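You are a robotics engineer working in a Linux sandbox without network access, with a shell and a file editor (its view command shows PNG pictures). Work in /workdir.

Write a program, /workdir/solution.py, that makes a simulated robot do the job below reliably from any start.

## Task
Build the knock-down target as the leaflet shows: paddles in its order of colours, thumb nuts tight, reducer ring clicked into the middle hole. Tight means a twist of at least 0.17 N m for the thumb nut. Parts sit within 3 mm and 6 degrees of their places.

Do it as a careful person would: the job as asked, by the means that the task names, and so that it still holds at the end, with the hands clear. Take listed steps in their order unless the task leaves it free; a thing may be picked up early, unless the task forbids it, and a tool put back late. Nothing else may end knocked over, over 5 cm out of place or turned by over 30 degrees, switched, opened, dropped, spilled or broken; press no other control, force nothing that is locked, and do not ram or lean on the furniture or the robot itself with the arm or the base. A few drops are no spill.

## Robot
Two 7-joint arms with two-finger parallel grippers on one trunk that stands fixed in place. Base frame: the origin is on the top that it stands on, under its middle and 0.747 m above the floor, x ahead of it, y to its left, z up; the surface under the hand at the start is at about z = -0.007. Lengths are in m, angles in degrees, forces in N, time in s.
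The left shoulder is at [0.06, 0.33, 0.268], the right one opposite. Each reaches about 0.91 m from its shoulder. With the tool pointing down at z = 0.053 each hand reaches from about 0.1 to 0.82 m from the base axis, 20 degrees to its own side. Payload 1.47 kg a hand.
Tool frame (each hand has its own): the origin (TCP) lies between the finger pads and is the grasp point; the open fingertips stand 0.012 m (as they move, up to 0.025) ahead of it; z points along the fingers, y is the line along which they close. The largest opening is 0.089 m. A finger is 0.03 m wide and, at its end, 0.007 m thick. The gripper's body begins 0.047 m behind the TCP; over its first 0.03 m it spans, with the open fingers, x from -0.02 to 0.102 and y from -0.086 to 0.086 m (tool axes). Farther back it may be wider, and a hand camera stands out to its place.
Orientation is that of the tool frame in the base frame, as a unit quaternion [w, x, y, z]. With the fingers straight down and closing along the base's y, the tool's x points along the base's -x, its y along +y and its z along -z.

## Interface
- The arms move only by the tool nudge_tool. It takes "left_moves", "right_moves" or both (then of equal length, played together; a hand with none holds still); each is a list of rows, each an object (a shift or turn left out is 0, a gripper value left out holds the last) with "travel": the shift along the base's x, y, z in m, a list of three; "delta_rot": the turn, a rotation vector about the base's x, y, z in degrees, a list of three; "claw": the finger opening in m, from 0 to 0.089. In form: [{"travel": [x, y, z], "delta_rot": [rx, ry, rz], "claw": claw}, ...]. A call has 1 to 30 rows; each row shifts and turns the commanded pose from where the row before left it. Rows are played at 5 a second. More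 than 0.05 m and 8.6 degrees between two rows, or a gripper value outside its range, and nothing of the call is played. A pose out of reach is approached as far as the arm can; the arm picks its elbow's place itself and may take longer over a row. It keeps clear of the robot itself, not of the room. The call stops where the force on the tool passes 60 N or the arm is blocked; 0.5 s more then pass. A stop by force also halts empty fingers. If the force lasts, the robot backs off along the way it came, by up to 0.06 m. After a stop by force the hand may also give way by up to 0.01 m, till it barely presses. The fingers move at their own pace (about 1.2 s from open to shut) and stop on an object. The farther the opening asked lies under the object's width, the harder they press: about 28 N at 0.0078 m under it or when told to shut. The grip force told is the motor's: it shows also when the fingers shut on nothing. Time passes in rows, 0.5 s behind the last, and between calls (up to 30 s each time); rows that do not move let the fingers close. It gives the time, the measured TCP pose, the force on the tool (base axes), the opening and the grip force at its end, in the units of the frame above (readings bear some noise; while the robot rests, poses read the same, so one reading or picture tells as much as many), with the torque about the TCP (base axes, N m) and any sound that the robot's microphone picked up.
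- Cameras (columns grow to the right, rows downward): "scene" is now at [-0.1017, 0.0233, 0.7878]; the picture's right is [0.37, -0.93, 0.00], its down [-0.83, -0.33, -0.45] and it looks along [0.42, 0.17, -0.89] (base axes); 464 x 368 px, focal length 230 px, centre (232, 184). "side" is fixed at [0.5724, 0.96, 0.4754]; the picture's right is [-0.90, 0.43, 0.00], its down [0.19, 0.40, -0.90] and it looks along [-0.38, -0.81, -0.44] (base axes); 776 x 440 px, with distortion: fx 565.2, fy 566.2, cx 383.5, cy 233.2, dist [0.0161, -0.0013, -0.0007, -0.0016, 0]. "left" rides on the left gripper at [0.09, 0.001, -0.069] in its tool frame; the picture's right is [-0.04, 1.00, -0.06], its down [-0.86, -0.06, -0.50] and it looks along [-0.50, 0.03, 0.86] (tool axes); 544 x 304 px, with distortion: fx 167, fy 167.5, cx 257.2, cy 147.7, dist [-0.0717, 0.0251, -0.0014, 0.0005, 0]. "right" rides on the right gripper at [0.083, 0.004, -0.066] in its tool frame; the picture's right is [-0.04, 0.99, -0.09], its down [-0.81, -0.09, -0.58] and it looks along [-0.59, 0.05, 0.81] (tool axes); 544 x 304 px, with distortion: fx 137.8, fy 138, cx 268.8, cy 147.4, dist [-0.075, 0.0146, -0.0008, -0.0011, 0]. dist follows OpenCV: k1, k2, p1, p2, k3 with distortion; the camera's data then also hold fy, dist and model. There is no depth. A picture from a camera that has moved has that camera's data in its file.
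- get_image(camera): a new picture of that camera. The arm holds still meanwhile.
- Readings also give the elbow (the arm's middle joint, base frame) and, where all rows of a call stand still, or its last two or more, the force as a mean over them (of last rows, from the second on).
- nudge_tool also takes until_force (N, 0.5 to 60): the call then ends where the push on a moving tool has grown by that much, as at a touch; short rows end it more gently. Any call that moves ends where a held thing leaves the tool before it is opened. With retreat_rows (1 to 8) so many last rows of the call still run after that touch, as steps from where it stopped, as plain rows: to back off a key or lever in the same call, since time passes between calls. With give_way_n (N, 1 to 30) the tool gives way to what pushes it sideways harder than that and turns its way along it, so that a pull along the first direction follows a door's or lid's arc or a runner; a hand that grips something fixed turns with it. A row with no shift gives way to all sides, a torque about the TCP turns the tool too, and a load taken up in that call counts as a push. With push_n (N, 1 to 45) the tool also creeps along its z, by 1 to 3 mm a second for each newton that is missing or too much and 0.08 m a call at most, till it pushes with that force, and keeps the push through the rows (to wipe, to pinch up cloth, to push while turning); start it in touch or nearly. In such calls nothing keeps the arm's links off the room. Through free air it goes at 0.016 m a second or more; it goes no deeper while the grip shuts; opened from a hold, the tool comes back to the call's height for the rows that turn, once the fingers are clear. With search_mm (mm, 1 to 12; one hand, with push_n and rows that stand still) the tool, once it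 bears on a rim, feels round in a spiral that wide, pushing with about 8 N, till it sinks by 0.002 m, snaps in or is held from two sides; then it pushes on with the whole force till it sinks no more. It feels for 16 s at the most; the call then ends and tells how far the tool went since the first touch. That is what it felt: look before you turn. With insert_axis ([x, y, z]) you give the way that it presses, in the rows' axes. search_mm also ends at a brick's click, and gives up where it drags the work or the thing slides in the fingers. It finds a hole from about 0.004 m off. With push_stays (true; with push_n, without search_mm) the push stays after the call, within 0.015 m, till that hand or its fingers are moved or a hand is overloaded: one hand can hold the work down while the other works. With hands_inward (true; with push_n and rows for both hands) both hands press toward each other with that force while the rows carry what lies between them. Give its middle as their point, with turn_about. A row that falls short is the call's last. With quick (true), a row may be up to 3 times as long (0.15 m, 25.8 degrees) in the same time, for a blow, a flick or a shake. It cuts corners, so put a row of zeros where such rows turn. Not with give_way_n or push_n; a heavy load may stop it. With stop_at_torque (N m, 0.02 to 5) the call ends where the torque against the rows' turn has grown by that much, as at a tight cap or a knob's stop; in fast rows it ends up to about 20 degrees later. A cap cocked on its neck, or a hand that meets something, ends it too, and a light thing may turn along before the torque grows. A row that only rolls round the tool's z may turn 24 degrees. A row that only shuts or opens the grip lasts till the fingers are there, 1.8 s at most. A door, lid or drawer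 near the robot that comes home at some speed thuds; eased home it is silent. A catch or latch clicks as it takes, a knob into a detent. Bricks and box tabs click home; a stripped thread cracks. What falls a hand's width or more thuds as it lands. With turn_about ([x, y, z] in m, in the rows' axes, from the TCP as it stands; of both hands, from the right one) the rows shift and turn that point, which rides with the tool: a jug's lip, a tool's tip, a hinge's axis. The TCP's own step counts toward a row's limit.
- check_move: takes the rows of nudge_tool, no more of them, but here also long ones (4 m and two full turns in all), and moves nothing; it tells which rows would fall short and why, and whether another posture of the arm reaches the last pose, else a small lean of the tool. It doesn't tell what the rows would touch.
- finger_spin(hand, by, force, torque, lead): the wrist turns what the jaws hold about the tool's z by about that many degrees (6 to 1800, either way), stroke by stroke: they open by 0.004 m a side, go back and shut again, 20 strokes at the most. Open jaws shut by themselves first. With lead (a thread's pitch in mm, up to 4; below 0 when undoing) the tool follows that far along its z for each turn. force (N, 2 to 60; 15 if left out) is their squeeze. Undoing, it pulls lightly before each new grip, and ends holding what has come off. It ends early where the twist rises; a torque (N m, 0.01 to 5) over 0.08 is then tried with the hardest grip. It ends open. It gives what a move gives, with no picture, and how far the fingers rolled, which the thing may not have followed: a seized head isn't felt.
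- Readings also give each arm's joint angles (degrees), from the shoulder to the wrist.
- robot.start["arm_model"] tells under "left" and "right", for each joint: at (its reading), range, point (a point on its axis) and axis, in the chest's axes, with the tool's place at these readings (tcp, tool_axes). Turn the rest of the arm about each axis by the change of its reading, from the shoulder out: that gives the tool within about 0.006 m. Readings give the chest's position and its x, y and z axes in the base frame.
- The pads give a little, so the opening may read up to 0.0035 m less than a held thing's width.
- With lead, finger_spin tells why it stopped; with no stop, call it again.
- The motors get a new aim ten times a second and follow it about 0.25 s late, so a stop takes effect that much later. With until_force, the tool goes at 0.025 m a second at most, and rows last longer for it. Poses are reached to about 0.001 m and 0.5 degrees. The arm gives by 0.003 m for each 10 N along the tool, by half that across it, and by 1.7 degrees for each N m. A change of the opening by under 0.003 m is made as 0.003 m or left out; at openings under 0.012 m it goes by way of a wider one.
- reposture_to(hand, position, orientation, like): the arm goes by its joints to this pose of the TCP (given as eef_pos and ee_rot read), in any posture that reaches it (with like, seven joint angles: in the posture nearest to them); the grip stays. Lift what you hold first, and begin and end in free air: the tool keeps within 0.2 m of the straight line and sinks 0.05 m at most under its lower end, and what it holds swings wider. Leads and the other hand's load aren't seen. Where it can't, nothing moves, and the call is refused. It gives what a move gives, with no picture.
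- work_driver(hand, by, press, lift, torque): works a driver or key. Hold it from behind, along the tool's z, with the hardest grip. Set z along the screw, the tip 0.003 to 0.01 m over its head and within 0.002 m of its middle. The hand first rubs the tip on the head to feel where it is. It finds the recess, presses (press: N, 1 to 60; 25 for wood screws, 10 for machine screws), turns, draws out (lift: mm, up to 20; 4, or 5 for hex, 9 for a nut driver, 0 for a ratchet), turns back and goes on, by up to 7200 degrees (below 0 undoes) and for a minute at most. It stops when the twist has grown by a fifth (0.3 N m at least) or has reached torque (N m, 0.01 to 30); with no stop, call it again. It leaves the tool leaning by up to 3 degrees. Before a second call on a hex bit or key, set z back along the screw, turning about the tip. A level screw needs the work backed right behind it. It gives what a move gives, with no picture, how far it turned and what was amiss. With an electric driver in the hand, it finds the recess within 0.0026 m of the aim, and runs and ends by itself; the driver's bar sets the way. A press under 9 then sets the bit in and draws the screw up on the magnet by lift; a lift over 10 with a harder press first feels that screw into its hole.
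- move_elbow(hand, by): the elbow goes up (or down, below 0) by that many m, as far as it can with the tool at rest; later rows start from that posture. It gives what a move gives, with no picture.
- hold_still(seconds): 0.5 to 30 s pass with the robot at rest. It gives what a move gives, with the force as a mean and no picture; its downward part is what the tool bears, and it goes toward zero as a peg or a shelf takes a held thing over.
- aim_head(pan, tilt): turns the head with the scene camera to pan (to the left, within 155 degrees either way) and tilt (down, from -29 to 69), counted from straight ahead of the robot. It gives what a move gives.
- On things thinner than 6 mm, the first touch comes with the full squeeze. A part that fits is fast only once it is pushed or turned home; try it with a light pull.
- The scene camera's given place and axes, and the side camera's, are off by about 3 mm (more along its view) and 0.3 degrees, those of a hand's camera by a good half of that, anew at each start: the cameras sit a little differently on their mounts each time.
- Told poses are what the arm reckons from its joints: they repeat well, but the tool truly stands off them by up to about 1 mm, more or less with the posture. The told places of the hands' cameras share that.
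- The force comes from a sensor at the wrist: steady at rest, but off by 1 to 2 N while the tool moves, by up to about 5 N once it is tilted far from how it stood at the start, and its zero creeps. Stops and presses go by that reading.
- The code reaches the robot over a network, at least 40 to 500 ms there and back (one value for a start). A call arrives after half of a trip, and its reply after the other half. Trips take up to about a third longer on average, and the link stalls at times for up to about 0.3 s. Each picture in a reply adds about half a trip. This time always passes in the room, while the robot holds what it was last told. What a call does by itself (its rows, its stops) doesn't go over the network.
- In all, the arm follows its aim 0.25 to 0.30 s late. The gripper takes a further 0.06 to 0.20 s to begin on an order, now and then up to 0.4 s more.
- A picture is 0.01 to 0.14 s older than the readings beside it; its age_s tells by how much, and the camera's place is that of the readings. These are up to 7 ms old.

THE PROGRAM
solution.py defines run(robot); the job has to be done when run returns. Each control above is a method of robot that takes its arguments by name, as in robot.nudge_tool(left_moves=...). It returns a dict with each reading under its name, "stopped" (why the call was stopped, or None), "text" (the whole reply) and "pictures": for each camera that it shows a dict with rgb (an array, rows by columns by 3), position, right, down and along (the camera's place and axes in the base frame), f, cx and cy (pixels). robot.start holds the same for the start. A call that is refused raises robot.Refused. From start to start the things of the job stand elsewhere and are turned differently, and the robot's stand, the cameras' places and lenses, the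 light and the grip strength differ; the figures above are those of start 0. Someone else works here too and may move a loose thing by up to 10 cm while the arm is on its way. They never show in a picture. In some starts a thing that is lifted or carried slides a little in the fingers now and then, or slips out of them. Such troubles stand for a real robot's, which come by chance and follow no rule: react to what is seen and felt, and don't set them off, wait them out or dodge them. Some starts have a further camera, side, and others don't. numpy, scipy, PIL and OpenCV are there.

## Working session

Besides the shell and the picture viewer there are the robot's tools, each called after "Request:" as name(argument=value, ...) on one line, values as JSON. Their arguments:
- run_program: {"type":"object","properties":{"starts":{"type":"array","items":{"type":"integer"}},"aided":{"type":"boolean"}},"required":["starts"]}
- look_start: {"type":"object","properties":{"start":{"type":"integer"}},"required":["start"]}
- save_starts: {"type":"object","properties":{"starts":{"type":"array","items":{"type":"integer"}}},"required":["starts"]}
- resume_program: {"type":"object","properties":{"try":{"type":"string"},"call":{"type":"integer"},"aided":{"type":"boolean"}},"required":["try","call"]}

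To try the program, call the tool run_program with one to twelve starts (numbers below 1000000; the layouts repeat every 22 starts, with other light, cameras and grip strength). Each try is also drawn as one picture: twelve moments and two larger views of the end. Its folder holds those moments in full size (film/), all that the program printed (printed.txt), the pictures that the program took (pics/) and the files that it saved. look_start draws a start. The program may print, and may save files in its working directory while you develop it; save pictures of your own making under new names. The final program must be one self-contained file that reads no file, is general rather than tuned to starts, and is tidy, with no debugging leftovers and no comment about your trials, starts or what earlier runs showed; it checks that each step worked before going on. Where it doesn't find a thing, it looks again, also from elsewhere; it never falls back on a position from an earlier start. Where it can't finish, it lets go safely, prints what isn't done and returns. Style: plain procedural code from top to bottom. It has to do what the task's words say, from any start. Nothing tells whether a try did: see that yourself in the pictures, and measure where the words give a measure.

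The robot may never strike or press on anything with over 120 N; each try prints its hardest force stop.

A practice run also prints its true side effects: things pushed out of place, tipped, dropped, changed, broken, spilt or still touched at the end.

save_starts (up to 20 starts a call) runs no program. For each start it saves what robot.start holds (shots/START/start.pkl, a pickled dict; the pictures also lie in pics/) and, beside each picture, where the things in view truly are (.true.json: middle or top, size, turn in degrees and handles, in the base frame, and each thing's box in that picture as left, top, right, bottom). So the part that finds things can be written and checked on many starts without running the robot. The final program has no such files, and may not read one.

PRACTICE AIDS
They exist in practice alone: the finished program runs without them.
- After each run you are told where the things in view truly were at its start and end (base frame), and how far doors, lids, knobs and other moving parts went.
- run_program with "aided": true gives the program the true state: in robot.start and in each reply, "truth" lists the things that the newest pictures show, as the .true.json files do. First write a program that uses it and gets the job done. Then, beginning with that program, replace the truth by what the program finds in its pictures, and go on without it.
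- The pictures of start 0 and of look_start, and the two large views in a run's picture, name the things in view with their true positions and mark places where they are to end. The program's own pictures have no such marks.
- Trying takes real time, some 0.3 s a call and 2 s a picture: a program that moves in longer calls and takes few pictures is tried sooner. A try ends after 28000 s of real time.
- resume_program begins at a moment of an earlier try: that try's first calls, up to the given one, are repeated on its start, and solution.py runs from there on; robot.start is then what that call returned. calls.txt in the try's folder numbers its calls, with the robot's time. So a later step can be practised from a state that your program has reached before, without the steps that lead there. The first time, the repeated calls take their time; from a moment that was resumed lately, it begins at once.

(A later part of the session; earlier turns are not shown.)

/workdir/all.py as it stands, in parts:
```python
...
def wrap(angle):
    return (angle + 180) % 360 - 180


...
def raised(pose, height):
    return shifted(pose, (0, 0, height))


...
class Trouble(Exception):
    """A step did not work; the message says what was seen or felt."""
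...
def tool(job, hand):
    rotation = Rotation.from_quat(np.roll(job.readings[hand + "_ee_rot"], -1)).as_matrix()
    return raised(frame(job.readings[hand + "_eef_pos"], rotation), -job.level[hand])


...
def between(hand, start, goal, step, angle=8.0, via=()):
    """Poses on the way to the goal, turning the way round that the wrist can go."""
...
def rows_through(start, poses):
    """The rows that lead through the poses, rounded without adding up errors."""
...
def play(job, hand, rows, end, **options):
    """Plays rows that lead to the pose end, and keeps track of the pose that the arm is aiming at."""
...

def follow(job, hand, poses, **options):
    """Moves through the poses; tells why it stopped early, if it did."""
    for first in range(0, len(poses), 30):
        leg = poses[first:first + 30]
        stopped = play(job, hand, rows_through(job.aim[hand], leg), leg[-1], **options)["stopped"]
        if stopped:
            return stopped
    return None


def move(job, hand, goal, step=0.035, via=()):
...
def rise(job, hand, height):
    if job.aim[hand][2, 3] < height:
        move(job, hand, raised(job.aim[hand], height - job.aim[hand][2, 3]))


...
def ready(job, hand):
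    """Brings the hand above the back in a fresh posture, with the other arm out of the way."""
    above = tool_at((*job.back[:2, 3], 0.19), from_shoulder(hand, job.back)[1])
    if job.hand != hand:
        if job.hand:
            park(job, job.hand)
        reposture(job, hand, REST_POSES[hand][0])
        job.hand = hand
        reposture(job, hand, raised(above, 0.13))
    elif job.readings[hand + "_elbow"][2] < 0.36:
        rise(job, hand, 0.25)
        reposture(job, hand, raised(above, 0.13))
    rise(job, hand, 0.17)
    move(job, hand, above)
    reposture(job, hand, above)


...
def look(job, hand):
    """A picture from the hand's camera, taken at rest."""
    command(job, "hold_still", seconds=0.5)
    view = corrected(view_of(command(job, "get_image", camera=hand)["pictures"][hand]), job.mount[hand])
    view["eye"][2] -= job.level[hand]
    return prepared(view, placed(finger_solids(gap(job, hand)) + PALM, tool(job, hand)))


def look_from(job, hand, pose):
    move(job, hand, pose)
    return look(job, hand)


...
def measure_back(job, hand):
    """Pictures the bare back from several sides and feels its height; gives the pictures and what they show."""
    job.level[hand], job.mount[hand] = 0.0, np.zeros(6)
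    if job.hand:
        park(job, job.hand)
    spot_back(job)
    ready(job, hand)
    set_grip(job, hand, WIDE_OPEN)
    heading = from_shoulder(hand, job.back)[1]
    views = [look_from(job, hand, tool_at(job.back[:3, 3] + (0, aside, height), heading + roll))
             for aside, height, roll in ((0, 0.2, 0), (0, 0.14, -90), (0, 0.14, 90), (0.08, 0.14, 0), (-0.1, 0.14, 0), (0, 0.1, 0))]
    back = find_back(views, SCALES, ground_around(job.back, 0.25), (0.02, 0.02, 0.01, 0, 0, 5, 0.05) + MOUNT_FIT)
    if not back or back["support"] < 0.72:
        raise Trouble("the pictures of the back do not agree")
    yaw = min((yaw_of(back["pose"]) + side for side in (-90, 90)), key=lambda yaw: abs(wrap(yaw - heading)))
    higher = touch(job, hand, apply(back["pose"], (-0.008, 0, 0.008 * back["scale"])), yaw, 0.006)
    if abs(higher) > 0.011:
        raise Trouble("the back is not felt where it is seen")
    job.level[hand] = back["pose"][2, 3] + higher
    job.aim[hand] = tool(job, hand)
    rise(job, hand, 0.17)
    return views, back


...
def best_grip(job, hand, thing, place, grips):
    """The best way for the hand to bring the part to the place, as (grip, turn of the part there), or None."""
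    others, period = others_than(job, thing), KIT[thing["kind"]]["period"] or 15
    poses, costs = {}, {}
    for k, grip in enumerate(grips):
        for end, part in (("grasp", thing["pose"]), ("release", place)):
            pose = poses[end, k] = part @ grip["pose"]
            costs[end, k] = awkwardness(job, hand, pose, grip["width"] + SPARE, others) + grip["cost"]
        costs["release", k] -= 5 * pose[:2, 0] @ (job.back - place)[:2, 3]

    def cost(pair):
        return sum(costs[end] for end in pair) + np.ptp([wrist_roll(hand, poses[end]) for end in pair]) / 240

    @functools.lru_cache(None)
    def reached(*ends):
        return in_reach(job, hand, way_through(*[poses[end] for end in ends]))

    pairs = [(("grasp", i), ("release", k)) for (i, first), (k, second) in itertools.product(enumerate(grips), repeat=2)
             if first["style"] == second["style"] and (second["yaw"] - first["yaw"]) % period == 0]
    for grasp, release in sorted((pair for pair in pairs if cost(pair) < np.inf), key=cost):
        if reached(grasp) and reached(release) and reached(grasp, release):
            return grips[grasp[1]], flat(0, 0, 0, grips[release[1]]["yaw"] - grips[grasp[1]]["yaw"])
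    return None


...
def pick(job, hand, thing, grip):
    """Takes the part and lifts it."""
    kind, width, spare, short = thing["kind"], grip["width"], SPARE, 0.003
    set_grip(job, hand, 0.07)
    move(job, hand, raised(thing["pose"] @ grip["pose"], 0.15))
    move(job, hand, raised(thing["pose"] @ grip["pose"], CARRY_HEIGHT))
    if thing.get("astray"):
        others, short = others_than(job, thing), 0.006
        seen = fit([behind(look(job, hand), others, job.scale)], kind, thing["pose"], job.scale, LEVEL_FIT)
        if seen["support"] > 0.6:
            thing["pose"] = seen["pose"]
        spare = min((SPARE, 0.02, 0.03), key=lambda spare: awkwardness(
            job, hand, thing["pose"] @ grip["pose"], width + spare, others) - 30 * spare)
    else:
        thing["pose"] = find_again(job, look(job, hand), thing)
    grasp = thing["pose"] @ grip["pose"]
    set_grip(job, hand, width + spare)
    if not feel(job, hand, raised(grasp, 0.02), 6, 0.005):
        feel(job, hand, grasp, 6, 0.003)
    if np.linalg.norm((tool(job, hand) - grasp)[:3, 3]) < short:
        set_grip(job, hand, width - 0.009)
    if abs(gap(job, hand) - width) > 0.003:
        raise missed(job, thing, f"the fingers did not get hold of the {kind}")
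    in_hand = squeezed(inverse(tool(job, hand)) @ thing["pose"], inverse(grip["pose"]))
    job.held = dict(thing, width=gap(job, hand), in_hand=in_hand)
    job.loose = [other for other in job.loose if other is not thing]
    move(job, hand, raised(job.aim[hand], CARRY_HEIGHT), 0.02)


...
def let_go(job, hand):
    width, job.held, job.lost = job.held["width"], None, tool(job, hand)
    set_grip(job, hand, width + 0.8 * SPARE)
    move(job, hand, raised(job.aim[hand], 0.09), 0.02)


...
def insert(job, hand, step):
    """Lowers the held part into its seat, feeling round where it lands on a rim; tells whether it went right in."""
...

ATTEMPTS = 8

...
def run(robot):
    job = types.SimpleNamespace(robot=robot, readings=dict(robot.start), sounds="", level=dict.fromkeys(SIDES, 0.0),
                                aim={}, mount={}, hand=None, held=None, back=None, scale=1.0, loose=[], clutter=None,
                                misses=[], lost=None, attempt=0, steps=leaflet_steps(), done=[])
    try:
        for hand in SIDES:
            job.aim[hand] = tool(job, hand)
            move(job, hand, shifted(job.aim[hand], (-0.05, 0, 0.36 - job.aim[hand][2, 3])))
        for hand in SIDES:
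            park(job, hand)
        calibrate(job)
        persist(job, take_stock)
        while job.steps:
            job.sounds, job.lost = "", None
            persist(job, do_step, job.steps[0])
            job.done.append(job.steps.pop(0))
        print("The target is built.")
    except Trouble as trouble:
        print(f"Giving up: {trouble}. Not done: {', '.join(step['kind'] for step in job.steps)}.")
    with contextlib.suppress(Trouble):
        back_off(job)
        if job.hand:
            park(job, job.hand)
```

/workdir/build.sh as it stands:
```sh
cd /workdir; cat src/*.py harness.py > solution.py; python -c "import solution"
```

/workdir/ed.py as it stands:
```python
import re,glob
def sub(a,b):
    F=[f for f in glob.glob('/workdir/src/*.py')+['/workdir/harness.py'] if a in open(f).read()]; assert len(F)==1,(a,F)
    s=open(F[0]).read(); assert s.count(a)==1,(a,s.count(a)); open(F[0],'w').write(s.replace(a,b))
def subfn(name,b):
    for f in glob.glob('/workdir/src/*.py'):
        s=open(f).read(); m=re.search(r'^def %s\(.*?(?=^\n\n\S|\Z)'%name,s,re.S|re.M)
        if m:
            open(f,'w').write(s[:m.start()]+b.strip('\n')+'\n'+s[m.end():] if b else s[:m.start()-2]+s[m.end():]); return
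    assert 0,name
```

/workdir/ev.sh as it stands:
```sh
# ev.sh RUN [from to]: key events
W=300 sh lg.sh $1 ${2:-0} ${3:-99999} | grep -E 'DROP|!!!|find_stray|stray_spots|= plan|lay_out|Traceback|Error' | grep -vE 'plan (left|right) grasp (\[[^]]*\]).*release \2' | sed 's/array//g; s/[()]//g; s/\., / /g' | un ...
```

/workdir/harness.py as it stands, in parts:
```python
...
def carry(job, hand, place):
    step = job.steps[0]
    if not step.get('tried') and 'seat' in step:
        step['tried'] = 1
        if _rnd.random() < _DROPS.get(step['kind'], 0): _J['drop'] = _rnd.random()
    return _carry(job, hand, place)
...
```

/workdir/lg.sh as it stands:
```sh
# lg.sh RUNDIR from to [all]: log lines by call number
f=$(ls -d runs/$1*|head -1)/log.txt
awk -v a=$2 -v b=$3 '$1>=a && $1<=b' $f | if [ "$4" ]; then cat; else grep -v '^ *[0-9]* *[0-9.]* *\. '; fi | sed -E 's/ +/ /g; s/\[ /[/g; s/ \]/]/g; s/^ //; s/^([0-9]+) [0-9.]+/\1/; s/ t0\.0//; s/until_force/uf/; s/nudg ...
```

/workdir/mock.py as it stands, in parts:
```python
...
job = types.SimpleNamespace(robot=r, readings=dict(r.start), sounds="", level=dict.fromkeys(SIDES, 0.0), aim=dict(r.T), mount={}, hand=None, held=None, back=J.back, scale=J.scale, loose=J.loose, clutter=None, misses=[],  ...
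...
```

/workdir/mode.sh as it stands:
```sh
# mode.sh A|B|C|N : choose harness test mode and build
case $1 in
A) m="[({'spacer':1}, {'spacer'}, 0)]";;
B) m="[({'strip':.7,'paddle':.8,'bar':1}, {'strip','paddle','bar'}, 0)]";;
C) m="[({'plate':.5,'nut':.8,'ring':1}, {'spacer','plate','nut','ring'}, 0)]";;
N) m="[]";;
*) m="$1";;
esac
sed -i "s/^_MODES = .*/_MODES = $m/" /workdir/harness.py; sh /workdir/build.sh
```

```bash
cd /workdir && sed -i "s/if not step.get('tried') and 'seat' in step:/if not step.get('tried'):/" harness.py; n=$(grep -m1 '!!!' runs/022_start23/log.txt | awk '{print $1}'); W=200 sh lg.sh 022_start23 $((n-3)) $((n+1)) all; sh ev.sh 022_start23 | head -8; echo; W=150 sh lg.sh 022_start28 90 400 | grep -E 'do_step|insert|seen_seated|inspect|touch|fit spacer'; grep -B3 -A2 'passed its limit' runs/022_start35/log.txt | cut -c1-260; grep -h '= insert' runs/022*/log.txt | cut -c14-
```

```text
206 = look #31
206 = fit spacer sup 1.00 d [-1.6 -0.4 0.] r[0. 0. 0.] at [135. 190.4 0.] y0.0 TRUE [135. 191.] y158.0 t0 z[-0.006, 0.032]
206 = fit spacer sup 0.35 d [-0.1 -0.2 0.] r[0. 0. 0.] at [106.5 272.6 0.] y0.0 TRUE [135. 191.] y158.0 t0 z[-0.006, 0.032]
206 = fit spacer sup 0.67 d [-1.4 -1.6 0.] r[0. 0. 0.] at [131.2 331.2 0.] y0.0 TRUE [237. 320.] y179.0 t0 z[0.003, 0.04]
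206 = find_parts spacer [0.90 ]
207 . r 1 [177.8 195.4 194.5] y127.7 t0.1 F [0.6, -0.1, 0.6] M [0.03, 0.09, 0.0] g 0.0268 0.0 E-2/54 
208 . r 28 uf: 6 [178. 195.4 193.2] y127.7 F [0.5, 0.2, 0.6] M [-0.04, 0.07, -0.01] g 0.0268 0.1 E-2/54 right hand out of reach, approached as far as the arm can: row 1 (row 1: the arm would meet the 
209 . r 30 uf: 6 [178.1 195.5 193.4] y127.7 t0.1 F [0.3, 0.0, 0.4] M [0.01, 0.05, 0.0] g 0.0268 0.1 E-2/54 right hand out of reach, approached as far as the arm can: row 1 (row 1: the arm would meet t
209 !!! pick the robot refused nudge_tool: row 1 steps farther than a row can; nothing moved
209 > back_off
210 . r 1 [178.1 195.4 193.4] y127.7 t0.1 F [0.2, 0.1, 0.6] M [-0.01, 0.03, -0.02] g 0.0328 0.0 E-2/54 
210 > do_step spacer (53, -108, 8)
210 > look_again spacer (53, -108, 8)
210 > ready right
100 = plan left grasp [224.2 34.1 46.5] y-135.0 release [347.8 325.4 54.9] y-87.4 t0.0 w17 checks 3
134 = plan right grasp [182.6 266. 46.5] y-15.0 release [237.5 320.4 54.9] y-57.7 t0.0 w17 checks 4
167 = plan right grasp [198.1 169.5 46.5] y75.0 release [246.4 93.9 54.9] y62.6 t0.0 w17 checks 5
199 = plan right grasp [134.7 190.8 46.5] y150.0 release [358.2 98.4 54.9] y122.5 t0.0 w17 checks 4
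209 !!! pick the robot refused nudge_tool: row 1 steps farther than a row can; nothing moved
238 = plan right grasp [134.8 190.8 46.5] y150.0 release [358.1 98.8 54.9] y122.6 t0.0 w17 checks 3
248 !!! pick the robot refused nudge_tool: row 1 steps farther than a row can; nothing moved
277 = plan right grasp [134.6 190.8 46.5] y150.0 release [357.8 98.9 54.9] y122.6 t0.0 w17 checks 3

91 > do_step spacer (53, 108, 8)
107 = fit spacer sup 1.00 d [-0.6 -0.3 0.] r[0. 0. 0.] at [225.7 101. 0.] y0.0 TRUE [226. 101.] y174.0 t0 z[-0.002, 0.031]
107 = fit spacer sup 1.00 d [-0.5 -0.3 0.] r[0. 0. 0.] at [153.8 189. 0.] y0.0 TRUE [154. 189.] y-165.0 t0 z[-0.002, 0.031]
107 = fit spacer sup 1.00 d [-0. -0.4 0.] r[0. 0. 0.] at [178.3 222.9 0.] y0.0 TRUE [179. 222.] y157.0 t0 z[-0.002, 0.031]
114 > insert left spacer (53, 108, 8)
120 = insert True [0.3 -0. 12.4] r[-0.3 -0.2 0.2]
124 = fit spacer sup 0.45 d [-0.1 0.1 0.] r[0. 0. -0.] at [380.8 287.7 7.4] y43.2 TRUE [381. 287.] y-144.0 t0 z[0.005, 0.038]
124 = seen_seated False
136 = fit spacer sup 0.92 d [-0.3 -0.1 0.] r[0. 0. 0.] at [380.6 287.6 7.4] y43.2 TRUE [381. 287.] y-144.0 t0 z[0.005, 0.038]
136 = seen_seated True
140 = touch 0.5
140 = inspect True
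140 > do_step spacer (-53, 108, 8)
157 = fit spacer sup 1.00 d [-0.1 0.4 0.] r[0. 0. 0.] at [178.7 223.1 0.] y0.0 TRUE [179. 222.] y157.0 t0 z[-0.002, 0.031]
157 = fit spacer sup 0.85 d [-0.6 0.5 0.] r[0. 0. 0.] at [154.2 189.2 0.] y0.0 TRUE [154. 189.] y-165.0 t0 z[-0.002, 0.031]
157 = fit spacer sup 1.00 d [0.7 -0.4 0.] r[0. 0. 0.] at [205.5 340.3 0.] y0.0 TRUE [206. 339.] y174.0 t0 z[-0.002, 0.031]
157 = fit spacer sup 0.50 d [0.1 -1.6 0.] r[0. 0. 0.] at [135. 289. 0.] y0.0 TRUE [179. 222.] y157.0 t0 z[-0.002, 0.031]
157 = fit spacer sup 0.30 d [-2.6 3. 0.] r[0. 0. 0.] at [132.3 275.7 0.] y0.0 TRUE [179. 222.] y157.0 t0 z[-0.002, 0.031]
157 = fit spacer sup 0.33 d [-2.3 0.9 0.] r[0. 0. 0.] at [262.5 259.6 0.] y0.0 TRUE [179. 222.] y157.0 t0 z[-0.002, 0.031]
157 = fit spacer sup 0.47 d [-3.4 -0.6 0.] r[0. 0. 0.] at [261.4 224.1 0.] y0.0 TRUE [179. 222.] y157.0 t0 z[-0.002, 0.031]
164 > insert right spacer (-53, 108, 8)
170 = insert True [-0.3 0.2 11.7] r[0. 0.3 -0.1]
174 = fit spacer sup 0.30 d [0.1 -0. 0.] r[0. 0. -0.] at [283. 291.2 7.4] y-31.7 TRUE [284. 290.] y134.0 t0 z[0.005, 0.038]
174 = seen_seated False
186 = fit spacer sup 0.67 d [-0.1 -0.6 0.] r[0. 0. -0.] at [283.2 290.9 7.4] y-31.7 TRUE [284. 290.] y134.0 t0 z[0.005, 0.038]
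186 = seen_seated True
190 = touch 0.5
190 = inspect True
190 > do_step spacer (-53, -108, 8)
203 = fit spacer sup 1.00 d [-0.1 0.3 0.] r[0. 0. 0.] at [154.2 189.2 0.] y0.0 TRUE [154. 189.] y-165.0 t0 z[-0.002, 0.031]
203 = fit spacer sup 0.22 d [-0.5 4.3 0.] r[0. 0. 0.] at [133.8 343.2 0.] y0.0 TRUE [206. 339.] y174.0 t0 z[-0.002, 0.031]
203 = fit spacer sup 0.25 d [-0.1 -1. 0.] r[0. 0. 0.] at [134.3 313.9 0.] y0.0 TRUE [206. 339.] y174.0 t0 z[-0.002, 0.031]
203 = fit spacer sup 0.31 d [0.8 0.2 0.] r[0. 0. 0.] at [111.2 273.1 0.] y0.0 TRUE [154. 189.] y-165.0 t0 z[-0.002, 0.031]
203 = fit spacer sup 0.41 d [-0.1 0. 0.] r[0. 0. 0.] at [134.3 272.9 0.] y0.0 TRUE [154. 189.] y-165.0 t0 z[-0.002, 0.031]
210 > insert right spacer (-53, -108, 8)
219 = insert True [-0.4 -0.1 0.] r[1.7 -1.2 0.1]
223 = fit spacer sup 0.60 d [-0.1 0.3 0.] r[0. 0. -0.] at [277.2 92.3 7.4] y-16.7 TRUE [277. 92.] y173.0 t0 z[0.005, 0.038]
223 = seen_seated False
235 = fit spacer sup 0.80 d [-0.2 0.3 0.] r[0. 0. -0.] at [277. 92.1 7.4] y-16.7 TRUE [277. 92.] y173.0 t0 z[0.005, 0.038]
235 = seen_seated True
239 = touch 0.2
239 = inspect True
239 > do_step spacer (53, -108, 8)
273 = fit spacer sup 1.00 d [0.1 0.6 0.] r[0. 0. 0.] at [206. 340.2 0.] y0.0 TRUE [206. 339.] y174.0 t0 z[-0.002, 0.031]
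273 = fit spacer sup 0.25 d [-1. -0.2 0.] r[0. 0. 0.] at [324.9 427.4 0.] y0.0 TRUE [284. 291.] y134.0 t0 z[0.005, 0.038]
273 = fit spacer sup 0.30 d [-1.8 5.7 0.] r[0. 0. 0.] at [80.1 483.3 0.] y0.0 TRUE [206. 339.] y174.0 t0 z[-0.002, 0.031]
273 = fit spacer sup 0.19 d [0.3 0.2 0.] r[0. 0. 0.] at [134.2 349.8 0.] y0.0 TRUE [206. 339.] y174.0 t0 z[-0.002, 0.031]
273 = fit spacer sup 0.39 d [-0.9 -1.9 0.] r[0. 0. 0.] at [135. 325.7 0.] y0.0 TRUE [206. 339.] y174.0 t0 z[-0.002, 0.031]
273 = fit spacer sup 0.50 d [-2.4 -0.8 0.] r[0. 0. 0.] at [115.5 288.8 0.] y0.0 TRUE [206. 339.] y174.0 t0 z[-0.002, 0.031]
273 = fit spacer sup 0.45 d [5. 1.5 0.] r[0. 0. 0.] at [360.9 425.1 0.] y0.0 TRUE [381. 287.] y-145.0 t0 z[0.005, 0.038]
273 = fit spacer sup 0.35 d [-5. -0.7 0.] r[0. 0. 0.] at [66.9 462.9 0.] y0.0 TRUE [206. 339.] y174.0 t0 z[-0.002, 0.031]
273 = fit spacer sup 0.30 d [3.8 1.9 0.] r[0. 0. 0.] at [347.7 427.5 0.] y0.0 TRUE [381. 287.] y-145.0 t0 z[0.005, 0.038]
273 = fit spacer sup 0.38 d [0.3 2. 0.] r[0. 0. 0.] at [134.3 387.6 0.] y0.0 TRUE [206. 339.] y174.0 t0 z[-0.002, 0.031]
273 = fit spacer sup 0.50 d [-3.9 2.1 0.] r[0. 0. 0.] at [110. 387.7 0.] y0.0 TRUE [206. 339.] y174.0 t0 z[-0.002, 0.031]
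280 > insert right spacer (53, -108, 8)
288 = insert True [-0.2 -0.4 12.4] r[0.2 0.1 0.]
292 = fit spacer sup 0.38 d [-0.2 -0.1 0.] r[0. 0. -0.] at [375.1 88.5 7.4] y-16.6 TRUE [375. 88.] y153.0 t0 z[0.005, 0.038]
292 = seen_seated False
304 = fit spacer sup 0.50 d [0.2 -0.1 0.] r[0. 0. -0.] at [375.5 88.8 7.4] y-16.6 TRUE [375. 88.] y153.0 t0 z[0.005, 0.038]
304 = seen_seated True
308 = touch 0.4
308 = inspect True
  31   52.8       . nudge l 7  [292.3 164.7  90.3] y-87.2 t0.4 F [-0.3, 0.0, 0.2] M [0.01, -0.03, 0.01] g 0.0888 0.2 E-6/55 
  32   54.8       . nudge l 1  [292.4 164.2  90.5] y-87.2 t0.3 F [-0.4, -0.1, 0.2] M [0.01, -0.05, 0.0] g 0.0051 0.0 E-6/55 
  33   57.4       . nudge l 10 {'until_force': 6} [293.2 164.7  43.5] y-87.2 t0.3 F [-0.4, 0.0, 0.2] M [-0.01, -0.06, 0.0] g 0.0051 0.0 E-4/56 
  34   60.1       . nudge l 21 {'until_force': 5} [293.5 164.1  32.8] y-87.2 t0.3 F [-0.2, -0.3, 0.9] M [0.06, -0.05, 0.0] g 0.0051 0.1 E-3/56  stops so far: 1, the hardest at 60 N stopped in row 11 (left hand): the force on the tool passed its limit at 60 N (
  34   60.1     = touch 1.9
  35   61.5     . nudge l 4  [293.1 164.4 169.9] y-87.1 t0.3 F [-0.1, -0.2, 0.1] M [0.03, -0.02, 0.0] g 0.0051 0.0 E-8/53  stops so far: 1, the hardest at 60 N
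   = insert True [ 0.2 -0.1 15.1] r[ 0.2 -0.2  0.3]
   = insert True [-0.1 -0.2 14.7] r[-0.1 -0.  -0.3]
   = insert True [-0.4  0.3 14.8] r[-0.   0.2 -0.3]
   = insert True [ 0.2  0.1 13.4] r[0.1 0.1 0.1]
   = insert True [ 0.   0.1 13.8] r[-0.1 -0.   0. ]
   = insert True [ 0.   0.5 14. ] r[ 0.1  0.2 -0.1]
   = insert True [-0.  -0.4 13.4] r[-0.   0.2  0. ]
   = insert True [ 0.3 -0.  12.4] r[-0.3 -0.2  0.2]
   = insert True [-0.3  0.2 11.7] r[ 0.   0.3 -0.1]
   = insert True [-0.4 -0.1  0. ] r[ 1.7 -1.2  0.1]
   = insert True [-0.2 -0.4 12.4] r[0.2 0.1 0. ]
   = insert True [-0.   0.3 15.2] r[-0.3 -0.1  0.1]
   = insert True [-0.  -0.5 15.7] r[ 0.2 -0.3 -0. ]
   = insert True [-0.2 -0.1 10.2] r[-0.1  0.1 -0.2]
   = insert True [ 0.2 -0.2 14.8] r[ 0.1  0.1 -0.2]
   = insert True [-0.3 -0.1 13.6] r[-0.1 -0.   0.1]
   = insert True [ 0.1 -0.  14.4] r[-0.1 -0.4  0.1]
   = insert True [0.2 0.2 8.6] r[ 0.1 -0.1  0.1]
   = insert True [-0.2 -0.5 -0.3] r[ 2.1 -1.6  0.2]
   = insert True [ 0.4 -1.   0.1] r[ 1.9 -1.1 -0.8]
   = insert True [-0.   0.  14.6] r[ 0.2  0.1 -0.1]
   = insert True [-0.9 -0.3 -0. ] r[ 2.2 -1.5  0.1]
   = insert True [-1.8 -1.3 -0.2] r[ 2.4 -2.9 -0. ]
```

```bash
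cd /workdir; W=420 sh lg.sh 022_start23 193 204 all | grep -v 'fit\|look'; grep -h 'out of reach' runs/02*/log.txt | sed -E 's/.*approached as far as the arm can: //; s/[0-9]+/N/g' | sort | uniq -c | sort -rn | head -12 | cut -c1-260
```

```text
193 = seen_seated True
193 > do_step spacer (53, -108, 8)
193 > ready right
194 . r 1 [246.1 93.6 170.4] y62.4 t0.1 F [0.5, 0.0, 0.0] M [-0.01, 0.08, -0.01] g 0.0244 0.0 E-0/56 
195 . r 4 [298. 209.5 190.] y66.5 t0.2 F [0.3, -0.1, 0.1] M [0.01, 0.05, 0.0] g 0.0244 0.0 E-1/51 
196 . repos r 0 [297.5 210. 190.1] y66.5 t0.2 F [0.1, -0.2, -0.1] M [0.04, 0.02, 0.0] g 0.0244 0.0 E-1/51 
199 = plan right grasp [134.7 190.8 46.5] y150.0 release [358.2 98.4 54.9] y122.5 t0.0 w17 checks 4
201 > pick right spacer 
202 . r 1 [297.5 209.9 189.9] y66.1 t0.2 F [0.2, 0.1, 0.1] M [-0.01, 0.02, 0.0] g 0.0696 0.1 E-1/51 
203 . r 11 [177.5 195.4 194.6] y127.4 t0.1 F [0.2, 0.3, 0.7] M [-0.03, 0.03, -0.01] g 0.0696 0.1 E-2/54 right hand out of reach, approached as far as the arm can: row 9 (row 9: the arm would meet the other arm; short by 0.014 m and 7.0 degrees)
204 . r 3 [177.8 195.4 194.5] y127.3 t0.1 F [0.4, 0.0, 0.4] M [0.0, 0.07, 0.0] g 0.0696 0.0 E-2/54 right hand out of reach, approached as far as the arm can: row 1 (row 1: the arm would meet the other arm; short by 0.025 m and 7.0 degrees)
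     41 row N (row N: the arm would meet the other arm; short by N.N m and N.N degrees)
     17 row N (row N: joint N, N at its end (N is at the shoulder); short by N.N m and N.N degrees) hardest press of base, trunk or arm so far: N N stops so far: N, the hardest at N N
     14 row N (row N: the arm would meet the robot's body; short by N.N m and N.N degrees) stops so far: N, the hardest at N N
     14 row N (row N: joint N, N at its end (N is at the shoulder); short by N.N m and N.N degrees) the left upper arm leant on something, up to N N hardest press of base, trunk or arm so far: N N stops so far: N, the hardest at N N stopped in row N (left hand
      8 row N
      4 row N (row N: the arm would meet the robot's body; short by N.N m and N.N degrees)
      3 row N (row N: the arm is stretched; short by N.N m and N.N degrees)
      2 row N (row N: joint N, N at its end (N is at the shoulder); short by N.N m and N.N degrees) the left upper arm leant on something, up to N N hardest press of base, trunk or arm so far: N N stops so far: N, the hardest at N N
      1 row N stops so far: N, the hardest at N N
      1 row N (row N: the arm would meet the robot's body; short by N.N m and N.N degrees) the left tool went since the first touch: [-N.N, -N.N, -N.N]
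      1 row N (row N: the arm would meet the other arm; short by N.N m and N.N degrees) stops so far: N, the hardest at N N
```

```bash
cd /workdir && cat > /tmp/e.py <<'EOF'
import sys; sys.path.insert(0,'/workdir')
from ed import *
subfn('follow','''
def follow(job, hand, poses, **options):
    """Moves through the poses as far as the arm reaches; tells what stopped it, if anything did."""
    for first in range(0, len(poses), 30):
        leg = poses[first:first + 30]
        reply = play(job, hand, rows_through(job.aim[hand], leg), leg[-1], **options)
        if reply["stopped"] or "out of reach" in reply["text"]:
            return reply["stopped"]
    return None
''')
subfn('move','''
def move(job, hand, goal, step=0.035, via=(), slack=0.02):
    """Moves to the goal, or at least to within slack of it."""
    stopped = follow(job, hand, between(hand, job.aim[hand], goal, step, via=via))
    if stopped or np.linalg.norm((tool(job, hand) - goal)[:3, 3]) > slack:
        raise Trouble(f"the {hand} arm stopped: {stopped or 'it reaches no farther'}")
''')
sub('''raised(job.aim[hand], height - job.aim[hand][2, 3]))''','''raised(job.aim[hand], height - job.aim[hand][2, 3]), slack=np.inf)''')
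sub('''    move(job, hand, pose)
    return look(job, hand)''','''    move(job, hand, pose, slack=np.inf)
    return look(job, hand)''')
sub('''(-0.05, 0, 0.36 - job.aim[hand][2, 3])))''','''(-0.05, 0, 0.36 - job.aim[hand][2, 3])), slack=np.inf)''')
sub('''    move(job, hand, above)
    reposture''','''    move(job, hand, above, slack=np.inf)
    reposture''')
sub('''    move(job, hand, raised(job.aim[hand], 0.09), 0.02)''','''    move(job, hand, raised(job.aim[hand], 0.09), 0.02, slack=0.05)''')
sub('''    move(job, hand, raised(thing["pose"] @ grip["pose"], 0.15))
''','')
sub('''    poses, costs = {}, {}
    for k, grip in enumerate(grips):''','''    whims = 0.5 * job.attempt * np.random.default_rng(job.attempt).random(len(grips))
    poses, costs = {}, {}
    for k, grip in enumerate(grips):''')
sub('''others) + grip["cost"]
''','''others) + grip["cost"] + whims[k]
''')
sub('''as (grip, turn of the part there), or None."""''','''as (grip, turn of the part there), or None.

    Each further attempt leaves more to chance, so that a grip that has failed is not chosen over and over.
    """''')
sub('''for side in (-90, 90)), key=lambda yaw: abs(wrap(yaw - heading)))''','''for side in (0, 180)), key=lambda yaw: abs(wrap(yaw - heading)))''')
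sub('''0.008 * back["scale"])), yaw, 0.006)''','''0.008 * back["scale"])), yaw, 0.016)''')
sub('ATTEMPTS = 8','ATTEMPTS = 10')
EOF
python /tmp/e.py && python lint.py && python mock.py | tail -2; sh mode.sh A
```

```text
unused set()
long [403, 591, 945, 1049] 1617
  way left [ 410. -112.] [array([427.,  97.]), array([407., 243.])] [338. 233.] 0.0
ring 0.3
```

Request:
run_program(starts=[23,27,28,30,32,35], aided=true)

```text
start 23: the program ran to its end; ended at 1424 s after 857 calls; force stops 0; side effects: none; picture: runs/023_start23/film.png
truly, at the start (base frame, m): target back middle [0.297, 0.209, 0.025], turned -87.0 degrees; buffer strip middle [0.476, 0.213, 0.001], turned -91.0 degrees; yellow paddle middle [0.135, 0.045, 0.0], turned -75.0 degrees; orange paddle middle [0.261, -0.042, 0.0], turned 80.0 degrees; red paddle middle [0.273, -0.111, 0.0], turned -69.0 degrees; orange paddle middle [0.368, 0.016, 0.0], turned 95.0 degrees; yellow paddle middle [0.383, -0.072, 0.0], turned -96.0 degrees; keeper bar middle [0.487, -0.039, 0.0], turned -81.0 degrees; spacer middle [0.183, 0.266, 0.013], turned -142.0 degrees; spacer middle [0.199, 0.169, 0.013], turned 179.0 degrees; spacer middle [0.135, 0.191, 0.013], turned 158.0 degrees; spacer middle [0.225, 0.034, 0.013], turned 178.0 degrees; face plate middle [0.27, 0.428, 0.006], turned -2.0 degrees; thumb nut middle [0.432, 0.295, 0.003], turned 174.0 degrees; thumb nut middle [0.409, 0.227, 0.003], turned -174.0 degrees; thumb nut middle [0.41, 0.136, 0.003], turned -160.0 degrees
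truly, at the end (base frame, m): target back middle [0.297, 0.209, 0.025], turned -87.0 degrees; buffer strip middle [0.476, 0.213, 0.001], turned -91.0 degrees; yellow paddle middle [0.135, 0.045, 0.0], turned -75.0 degrees; orange paddle middle [0.261, -0.042, 0.0], turned 80.0 degrees; red paddle middle [0.273, -0.111, 0.0], turned -69.0 degrees; orange paddle middle [0.368, 0.016, 0.0], turned 95.0 degrees; yellow paddle middle [0.383, -0.072, 0.0], turned -96.0 degrees; keeper bar middle [0.487, -0.039, 0.0], turned -81.0 degrees; spacer middle [0.359, 0.098, 0.022], turned -98.0 degrees; spacer middle [0.236, 0.32, 0.022], turned 141.0 degrees; spacer middle [0.247, 0.093, 0.022], turned 57.0 degrees; spacer middle [0.347, 0.326, 0.022], turned -108.0 degrees; face plate middle [0.27, 0.428, 0.006], turned -2.0 degrees; thumb nut middle [0.432, 0.295, 0.003], turned 174.0 degrees; thumb nut middle [0.409, 0.227, 0.003], turned -174.0 degrees; thumb nut middle [0.41, 0.136, 0.003], turned -160.0 degrees
Trying again: the spacer slipped out of the fingers.
Trying again: the spacer is no longer where it was seen.
Trying again: the spacer slipped out of the fingers.
Trying again: the spacer slipped out of the fingers.
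Trying again: the spacer slipped out of the fingers.
The target is built.
/workdir/runs/023_start23 {'spacer': 1} calls 857 clock 1423.8 real 939 cpu 117

start 27: the program ran to its end; ended at 2496 s after 1841 calls; force stops 0; side effects: chrono leaflet was pushed out of place; picture: runs/023_start27/film.png
truly, at the start (base frame, m): target back middle [0.296, 0.241, 0.024], turned -76.0 degrees; buffer strip middle [0.478, 0.175, 0.001], turned -78.0 degrees; yellow paddle middle [0.245, -0.061, 0.0], turned -83.0 degrees; orange paddle middle [0.257, -0.16, 0.0], turned 144.0 degrees; red paddle middle [0.136, 0.083, 0.0], turned -47.0 degrees; orange paddle middle [0.396, 0.065, 0.0], turned 114.0 degrees; yellow paddle middle [0.28, 0.044, 0.0], turned -94.0 degrees; keeper bar middle [0.533, -0.044, 0.001], turned -72.0 degrees; spacer middle [0.146, 0.166, 0.013], turned -156.0 degrees; spacer middle [0.174, 0.291, 0.013], turned -152.0 degrees; spacer middle [0.145, 0.253, 0.013], turned -171.0 degrees; spacer middle [0.167, 0.142, 0.013], turned -135.0 degrees; face plate middle [0.323, 0.451, 0.006], turned 9.0 degrees; thumb nut middle [0.406, 0.324, 0.003], turned 170.0 degrees; thumb nut middle [0.414, -0.094, 0.003], turned 175.0 degrees; thumb nut middle [0.41, 0.207, 0.003], turned -157.0 degrees
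truly, at the end (base frame, m): target back middle [0.295, 0.241, 0.024], turned -76.0 degrees; buffer strip middle [0.478, 0.175, 0.001], turned -78.0 degrees; yellow paddle middle [0.245, -0.061, 0.0], turned -83.0 degrees; orange paddle middle [0.257, -0.16, 0.0], turned 144.0 degrees; red paddle middle [0.136, 0.083, 0.0], turned -47.0 degrees; orange paddle middle [0.395, 0.066, 0.0], turned 112.0 degrees; yellow paddle middle [0.28, 0.044, 0.0], turned -94.0 degrees; keeper bar middle [0.533, -0.044, 0.001], turned -72.0 degrees; spacer middle [0.22, 0.331, 0.021], turned 143.0 degrees; spacer middle [0.27, 0.126, 0.021], turned 34.0 degrees; spacer middle [0.123, 0.242, 0.003], turned 118.0 degrees; spacer middle [0.321, 0.356, 0.021], turned -54.0 degrees; face plate middle [0.328, 0.452, 0.006], turned 10.0 degrees; thumb nut middle [0.406, 0.324, 0.003], turned 170.0 degrees; thumb nut middle [0.414, -0.094, 0.003], turned 175.0 degrees; thumb nut middle [0.41, 0.207, 0.003], turned -157.0 degrees
Trying again: the spacer slipped out of the fingers.
Trying again: the fingers did not get hold of the spacer.
Trying again: the fingers did not get hold of the spacer.
Trying again: the spacer slipped out of the fingers.
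Trying again: the spacer slipped out of the fingers.
Trying again: the fingers did not get hold of the spacer.
Trying again: no loose spacer is to be seen.
Trying again: the fingers did not get hold of the spacer.
Trying again: the fingers did not get hold of the spacer.
Trying again: the fingers did not get hold of the spacer.
Trying again: the fingers did not get hold of the spacer.
Trying again: the fingers did not get hold of the spacer.
Trying again: the fingers did not get hold of the spacer.
Trying again: the fingers did not get hold of the spacer.
Trying again: no loose spacer is to be seen.
Giving up: no loose spacer is to be seen. Not done: spacer, plate, nut, nut, nut, nut, ring.
/workdir/runs/023_start27 {'spacer': 1} calls 1841 clock 2496.4 real 1737 cpu 313

start 28: the program ran to its end; ended at 1471 s after 861 calls; force stops 0; side effects: none; picture: runs/023_start28/film.png
truly, at the start (base frame, m): target back middle [0.329, 0.189, 0.024], turned -92.0 degrees; buffer strip middle [0.485, 0.144, 0.003], turned -97.0 degrees; yellow paddle middle [0.207, -0.106, 0.002], turned 90.0 degrees; orange paddle middle [0.348, 0.03, 0.002], turned -110.0 degrees; red paddle middle [0.145, 0.003, 0.002], turned 95.0 degrees; orange paddle middle [0.35, -0.078, 0.002], turned -83.0 degrees; yellow paddle middle [0.289, -0.029, 0.002], turned -66.0 degrees; keeper bar middle [0.45, -0.136, 0.003], turned -109.0 degrees; spacer middle [0.206, 0.339, 0.014], turned 174.0 degrees; spacer middle [0.179, 0.222, 0.014], turned 157.0 degrees; spacer middle [0.154, 0.189, 0.014], turned -165.0 degrees; spacer middle [0.226, 0.101, 0.014], turned 174.0 degrees; face plate middle [0.35, 0.434, 0.008], turned -5.0 degrees; thumb nut middle [0.443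, 0.263, 0.005], turned 166.0 degrees; thumb nut middle [0.418, 0.218, 0.005], turned 144.0 degrees; thumb nut middle [0.429, 0.126, 0.005], turned 160.0 degrees
truly, at the end (base frame, m): target back middle [0.329, 0.189, 0.024], turned -92.0 degrees; buffer strip middle [0.485, 0.144, 0.003], turned -97.0 degrees; yellow paddle middle [0.207, -0.106, 0.002], turned 90.0 degrees; orange paddle middle [0.348, 0.03, 0.002], turned -110.0 degrees; red paddle middle [0.145, 0.003, 0.002], turned 95.0 degrees; orange paddle middle [0.35, -0.078, 0.002], turned -83.0 degrees; yellow paddle middle [0.289, -0.029, 0.002], turned -66.0 degrees; keeper bar middle [0.45, -0.136, 0.003], turned -109.0 degrees; spacer middle [0.375, 0.088, 0.022], turned -111.0 degrees; spacer middle [0.277, 0.092, 0.022], turned -41.0 degrees; spacer middle [0.284, 0.291, 0.022], turned 142.0 degrees; spacer middle [0.381, 0.287, 0.022], turned -30.0 degrees; face plate middle [0.35, 0.434, 0.008], turned -5.0 degrees; thumb nut middle [0.443, 0.263, 0.005], turned 166.0 degrees; thumb nut middle [0.418, 0.218, 0.005], turned 144.0 degrees; thumb nut middle [0.429, 0.126, 0.005], turned 160.0 degrees
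Trying again: the spacer slipped out of the fingers.
Trying again: the spacer slipped out of the fingers.
Trying again: the spacer slipped out of the fingers.
Trying again: the spacer slipped out of the fingers.
Trying again: the fingers did not get hold of the spacer.
The target is built.
/workdir/runs/023_start28 {'spacer': 1} calls 861 clock 1471.3 real 986 cpu 121

start 30: the program ran to its end; ended at 1001 s after 813 calls; force stops 0; side effects: none; picture: runs/023_start30/film.png
truly, at the start (base frame, m): target back middle [0.338, 0.165, 0.03], turned -93.0 degrees; buffer strip middle [0.501, 0.171, 0.006], turned -87.0 degrees; yellow paddle middle [0.169, -0.092, 0.005], turned -113.0 degrees; orange paddle middle [0.322, -0.158, 0.005], turned -74.0 degrees; red paddle middle [0.404, -0.014, 0.005], turned -81.0 degrees; orange paddle middle [0.423, -0.085, 0.005], turned 86.0 degrees; yellow paddle middle [0.297, -0.055, 0.005], turned 108.0 degrees; keeper bar middle [0.51, -0.083, 0.005], turned -88.0 degrees; spacer middle [0.232, 0.242, 0.018], turned 173.0 degrees; spacer middle [0.2, 0.156, 0.018], turned 179.0 degrees; spacer middle [0.225, 0.067, 0.018], turned 165.0 degrees; spacer middle [0.223, 0.011, 0.018], turned 156.0 degrees; face plate middle [0.342, 0.399, 0.011], turned 16.0 degrees; thumb nut middle [0.446, 0.219, 0.008], turned 170.0 degrees; thumb nut middle [0.435, 0.175, 0.008], turned 180.0 degrees; thumb nut middle [0.455, 0.105, 0.008], turned 168.0 degrees
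truly, at the end (base frame, m): target back middle [0.333, 0.16, 0.03], turned -95.0 degrees; buffer strip middle [0.501, 0.171, 0.006], turned -87.0 degrees; yellow paddle middle [0.169, -0.092, 0.005], turned -113.0 degrees; orange paddle middle [0.322, -0.158, 0.005], turned -74.0 degrees; red paddle middle [0.404, -0.014, 0.005], turned -81.0 degrees; orange paddle middle [0.423, -0.085, 0.005], turned 86.0 degrees; yellow paddle middle [0.297, -0.055, 0.005], turned 108.0 degrees; keeper bar middle [0.51, -0.083, 0.005], turned -88.0 degrees; spacer middle [0.398, 0.268, 0.027], turned 158.0 degrees; spacer middle [0.287, 0.276, 0.027], turned -34.0 degrees; spacer middle [0.378, 0.043, 0.027], turned -91.0 degrees; spacer middle [0.269, 0.052, 0.027], turned -56.0 degrees; face plate middle [0.342, 0.399, 0.011], turned 16.0 degrees; thumb nut middle [0.446, 0.219, 0.008], turned 170.0 degrees; thumb nut middle [0.435, 0.175, 0.008], turned 180.0 degrees; thumb nut middle [0.455, 0.105, 0.008], turned 168.0 degrees
Trying again: the spacer slipped out of the fingers.
Trying again: the spacer slipped out of the fingers.
Trying again: the spacer slipped out of the fingers.
Trying again: the spacer is no longer where it was seen.
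Trying again: the spacer slipped out of the fingers.
The target is built.
/workdir/runs/023_start30 {'spacer': 1} calls 813 clock 1000.6 real 801 cpu 113

start 32: the program ran to its end; ended at 792 s after 550 calls; force stops 0; side effects: none; picture: runs/023_start32/film.png
truly, at the start (base frame, m): target back middle [0.384, 0.089, 0.022], turned -102.0 degrees; buffer strip middle [0.528, 0.047, -0.001], turned -103.0 degrees; yellow paddle middle [0.219, -0.111, -0.002], turned -93.0 degrees; orange paddle middle [0.391, -0.124, -0.002], turned -87.0 degrees; red paddle middle [0.149, 0.042, -0.002], turned 86.0 degrees; orange paddle middle [0.132, -0.174, -0.002], turned 87.0 degrees; yellow paddle middle [0.338, -0.179, -0.002], turned -97.0 degrees; keeper bar middle [0.497, -0.191, -0.001], turned -100.0 degrees; spacer middle [0.256, 0.241, 0.011], turned 156.0 degrees; spacer middle [0.289, 0.212, 0.011], turned -154.0 degrees; spacer middle [0.258, 0.017, 0.011], turned 144.0 degrees; spacer middle [0.165, 0.151, 0.011], turned 133.0 degrees; face plate middle [0.434, 0.348, 0.004], turned -17.0 degrees; thumb nut middle [0.52, 0.182, 0.001], turned 176.0 degrees; thumb nut middle [0.485, 0.121, 0.001], turned 148.0 degrees; thumb nut middle [0.472, 0.014, 0.001], turned 153.0 degrees
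truly, at the end (base frame, m): target back middle [0.384, 0.089, 0.022], turned -102.0 degrees; buffer strip middle [0.528, 0.047, -0.001], turned -103.0 degrees; yellow paddle middle [0.219, -0.111, -0.002], turned -93.0 degrees; orange paddle middle [0.391, -0.124, -0.002], turned -87.0 degrees; red paddle middle [0.149, 0.042, -0.002], turned 86.0 degrees; orange paddle middle [0.132, -0.174, -0.002], turned 87.0 degrees; yellow paddle middle [0.338, -0.179, -0.002], turned -97.0 degrees; keeper bar middle [0.497, -0.191, -0.001], turned -100.0 degrees; spacer middle [0.354, 0.206, 0.019], turned -174.0 degrees; spacer middle [0.457, 0.184, 0.019], turned 160.0 degrees; spacer middle [0.31, -0.005, 0.019], turned -16.0 degrees; spacer middle [0.414, -0.027, 0.019], turned 137.0 degrees; face plate middle [0.434, 0.348, 0.004], turned -17.0 degrees; thumb nut middle [0.52, 0.182, 0.001], turned 176.0 degrees; thumb nut middle [0.485, 0.121, 0.001], turned 148.0 degrees; thumb nut middle [0.472, 0.014, 0.001], turned 153.0 degrees
Trying again: the spacer slipped out of the fingers.
Trying again: the spacer slipped out of the fingers.
Trying again: the spacer slipped out of the fingers.
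Trying again: the spacer slipped out of the fingers.
The target is built.
/workdir/runs/023_start32 {'spacer': 1} calls 550 clock 792.4 real 582 cpu 95

start 35: the program ran to its end; ended at 616 s after 469 calls; force stops 0; side effects: tg spacer2 is still touched; chrono leaflet is still touched; picture: runs/023_start35/film.png
truly, at the start (base frame, m): target back middle [0.3, 0.165, 0.029], turned -87.0 degrees; buffer strip middle [0.466, 0.205, 0.006], turned -89.0 degrees; yellow paddle middle [0.367, -0.01, 0.005], turned 93.0 degrees; orange paddle middle [0.229, -0.071, 0.005], turned 98.0 degrees; red paddle middle [0.354, -0.071, 0.005], turned -112.0 degrees; orange paddle middle [0.214, -0.008, 0.005], turned -114.0 degrees; yellow paddle middle [0.209, -0.155, 0.005], turned -101.0 degrees; keeper bar middle [0.472, -0.05, 0.005], turned -84.0 degrees; spacer middle [0.18, 0.302, 0.018], turned 180.0 degrees; spacer middle [0.188, 0.208, 0.018], turned 138.0 degrees; spacer middle [0.203, 0.127, 0.018], turned 175.0 degrees; spacer middle [0.157, 0.07, 0.018], turned -174.0 degrees; face plate middle [0.328, 0.406, 0.011], turned -5.0 degrees; thumb nut middle [0.391, 0.262, 0.008], turned -155.0 degrees; thumb nut middle [0.337, -0.155, 0.008], turned -163.0 degrees; thumb nut middle [0.408, 0.153, 0.008], turned 173.0 degrees
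truly, at the end (base frame, m): target back middle [0.3, 0.165, 0.029], turned -87.0 degrees; buffer strip middle [0.466, 0.205, 0.006], turned -89.0 degrees; yellow paddle middle [0.367, -0.01, 0.005], turned 93.0 degrees; orange paddle middle [0.229, -0.071, 0.005], turned 98.0 degrees; red paddle middle [0.354, -0.071, 0.005], turned -112.0 degrees; orange paddle middle [0.214, -0.008, 0.005], turned -114.0 degrees; yellow paddle middle [0.209, -0.155, 0.005], turned -101.0 degrees; keeper bar middle [0.472, -0.05, 0.005], turned -84.0 degrees; spacer middle [0.15, 0.328, 0.007], turned -119.0 degrees; spacer middle [0.349, 0.277, 0.026], turned 136.0 degrees; spacer middle [0.529, -0.072, 0.144], turned 105.0 degrees; spacer middle [0.157, 0.07, 0.018], turned -174.0 degrees; face plate middle [0.328, 0.406, 0.011], turned -5.0 degrees; thumb nut middle [0.391, 0.262, 0.008], turned -155.0 degrees; thumb nut middle [0.337, -0.155, 0.008], turned -163.0 degrees; thumb nut middle [0.408, 0.153, 0.008], turned 173.0 degrees
Trying again: the spacer slipped out of the fingers.
Trying again: no hand can take the spacer as it lies.
Trying again: the spacer slipped out of the fingers.
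Trying again: the right arm stopped: stopped in row 3 (right hand): the arm was blocked (hand on something outside); the commanded pose is now the measured one.
Trying again: the right arm stopped: stopped in row 2 (right hand): the arm was blocked (hand on something outside); the commanded pose is now the measured one.
Trying again: the right arm stopped: stopped in row 2 (right hand): the arm was blocked (forearm on something outside); the commanded pose is now the measured one.
Trying again: the right arm stopped: stopped in row 2 (right hand): the arm was blocked (forearm on something outside); the commanded pose is now the measured one.
Trying again: the right arm stopped: stopped in row 2 (right hand): the arm was blocked (forearm on something outside); the commanded pose is now the measured one.
Trying again: the right arm stopped: stopped in row 1 (right hand): the arm was blocked (forearm on something outside); the commanded pose is now the measured one.
Trying again: the right arm stopped: stopped in row 2 (right hand): the arm was blocked; the commanded pose is now the measured one.
Trying again: the right arm stopped: stopped in row 1 (right hand): the arm was blocked (forearm on something outside); the commanded pose is now the measured one.
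Giving up: the right arm stopped: stopped in row 1 (right hand): the arm was blocked (forearm on something outside); the commanded pose is now the measured one. Not done: spacer, spacer, spacer, plate, nut, nut, nut, nut, ring.
/workdir/runs/023_start35 {'spacer': 1} calls 469 clock 615.5 real 452 cpu 93
```

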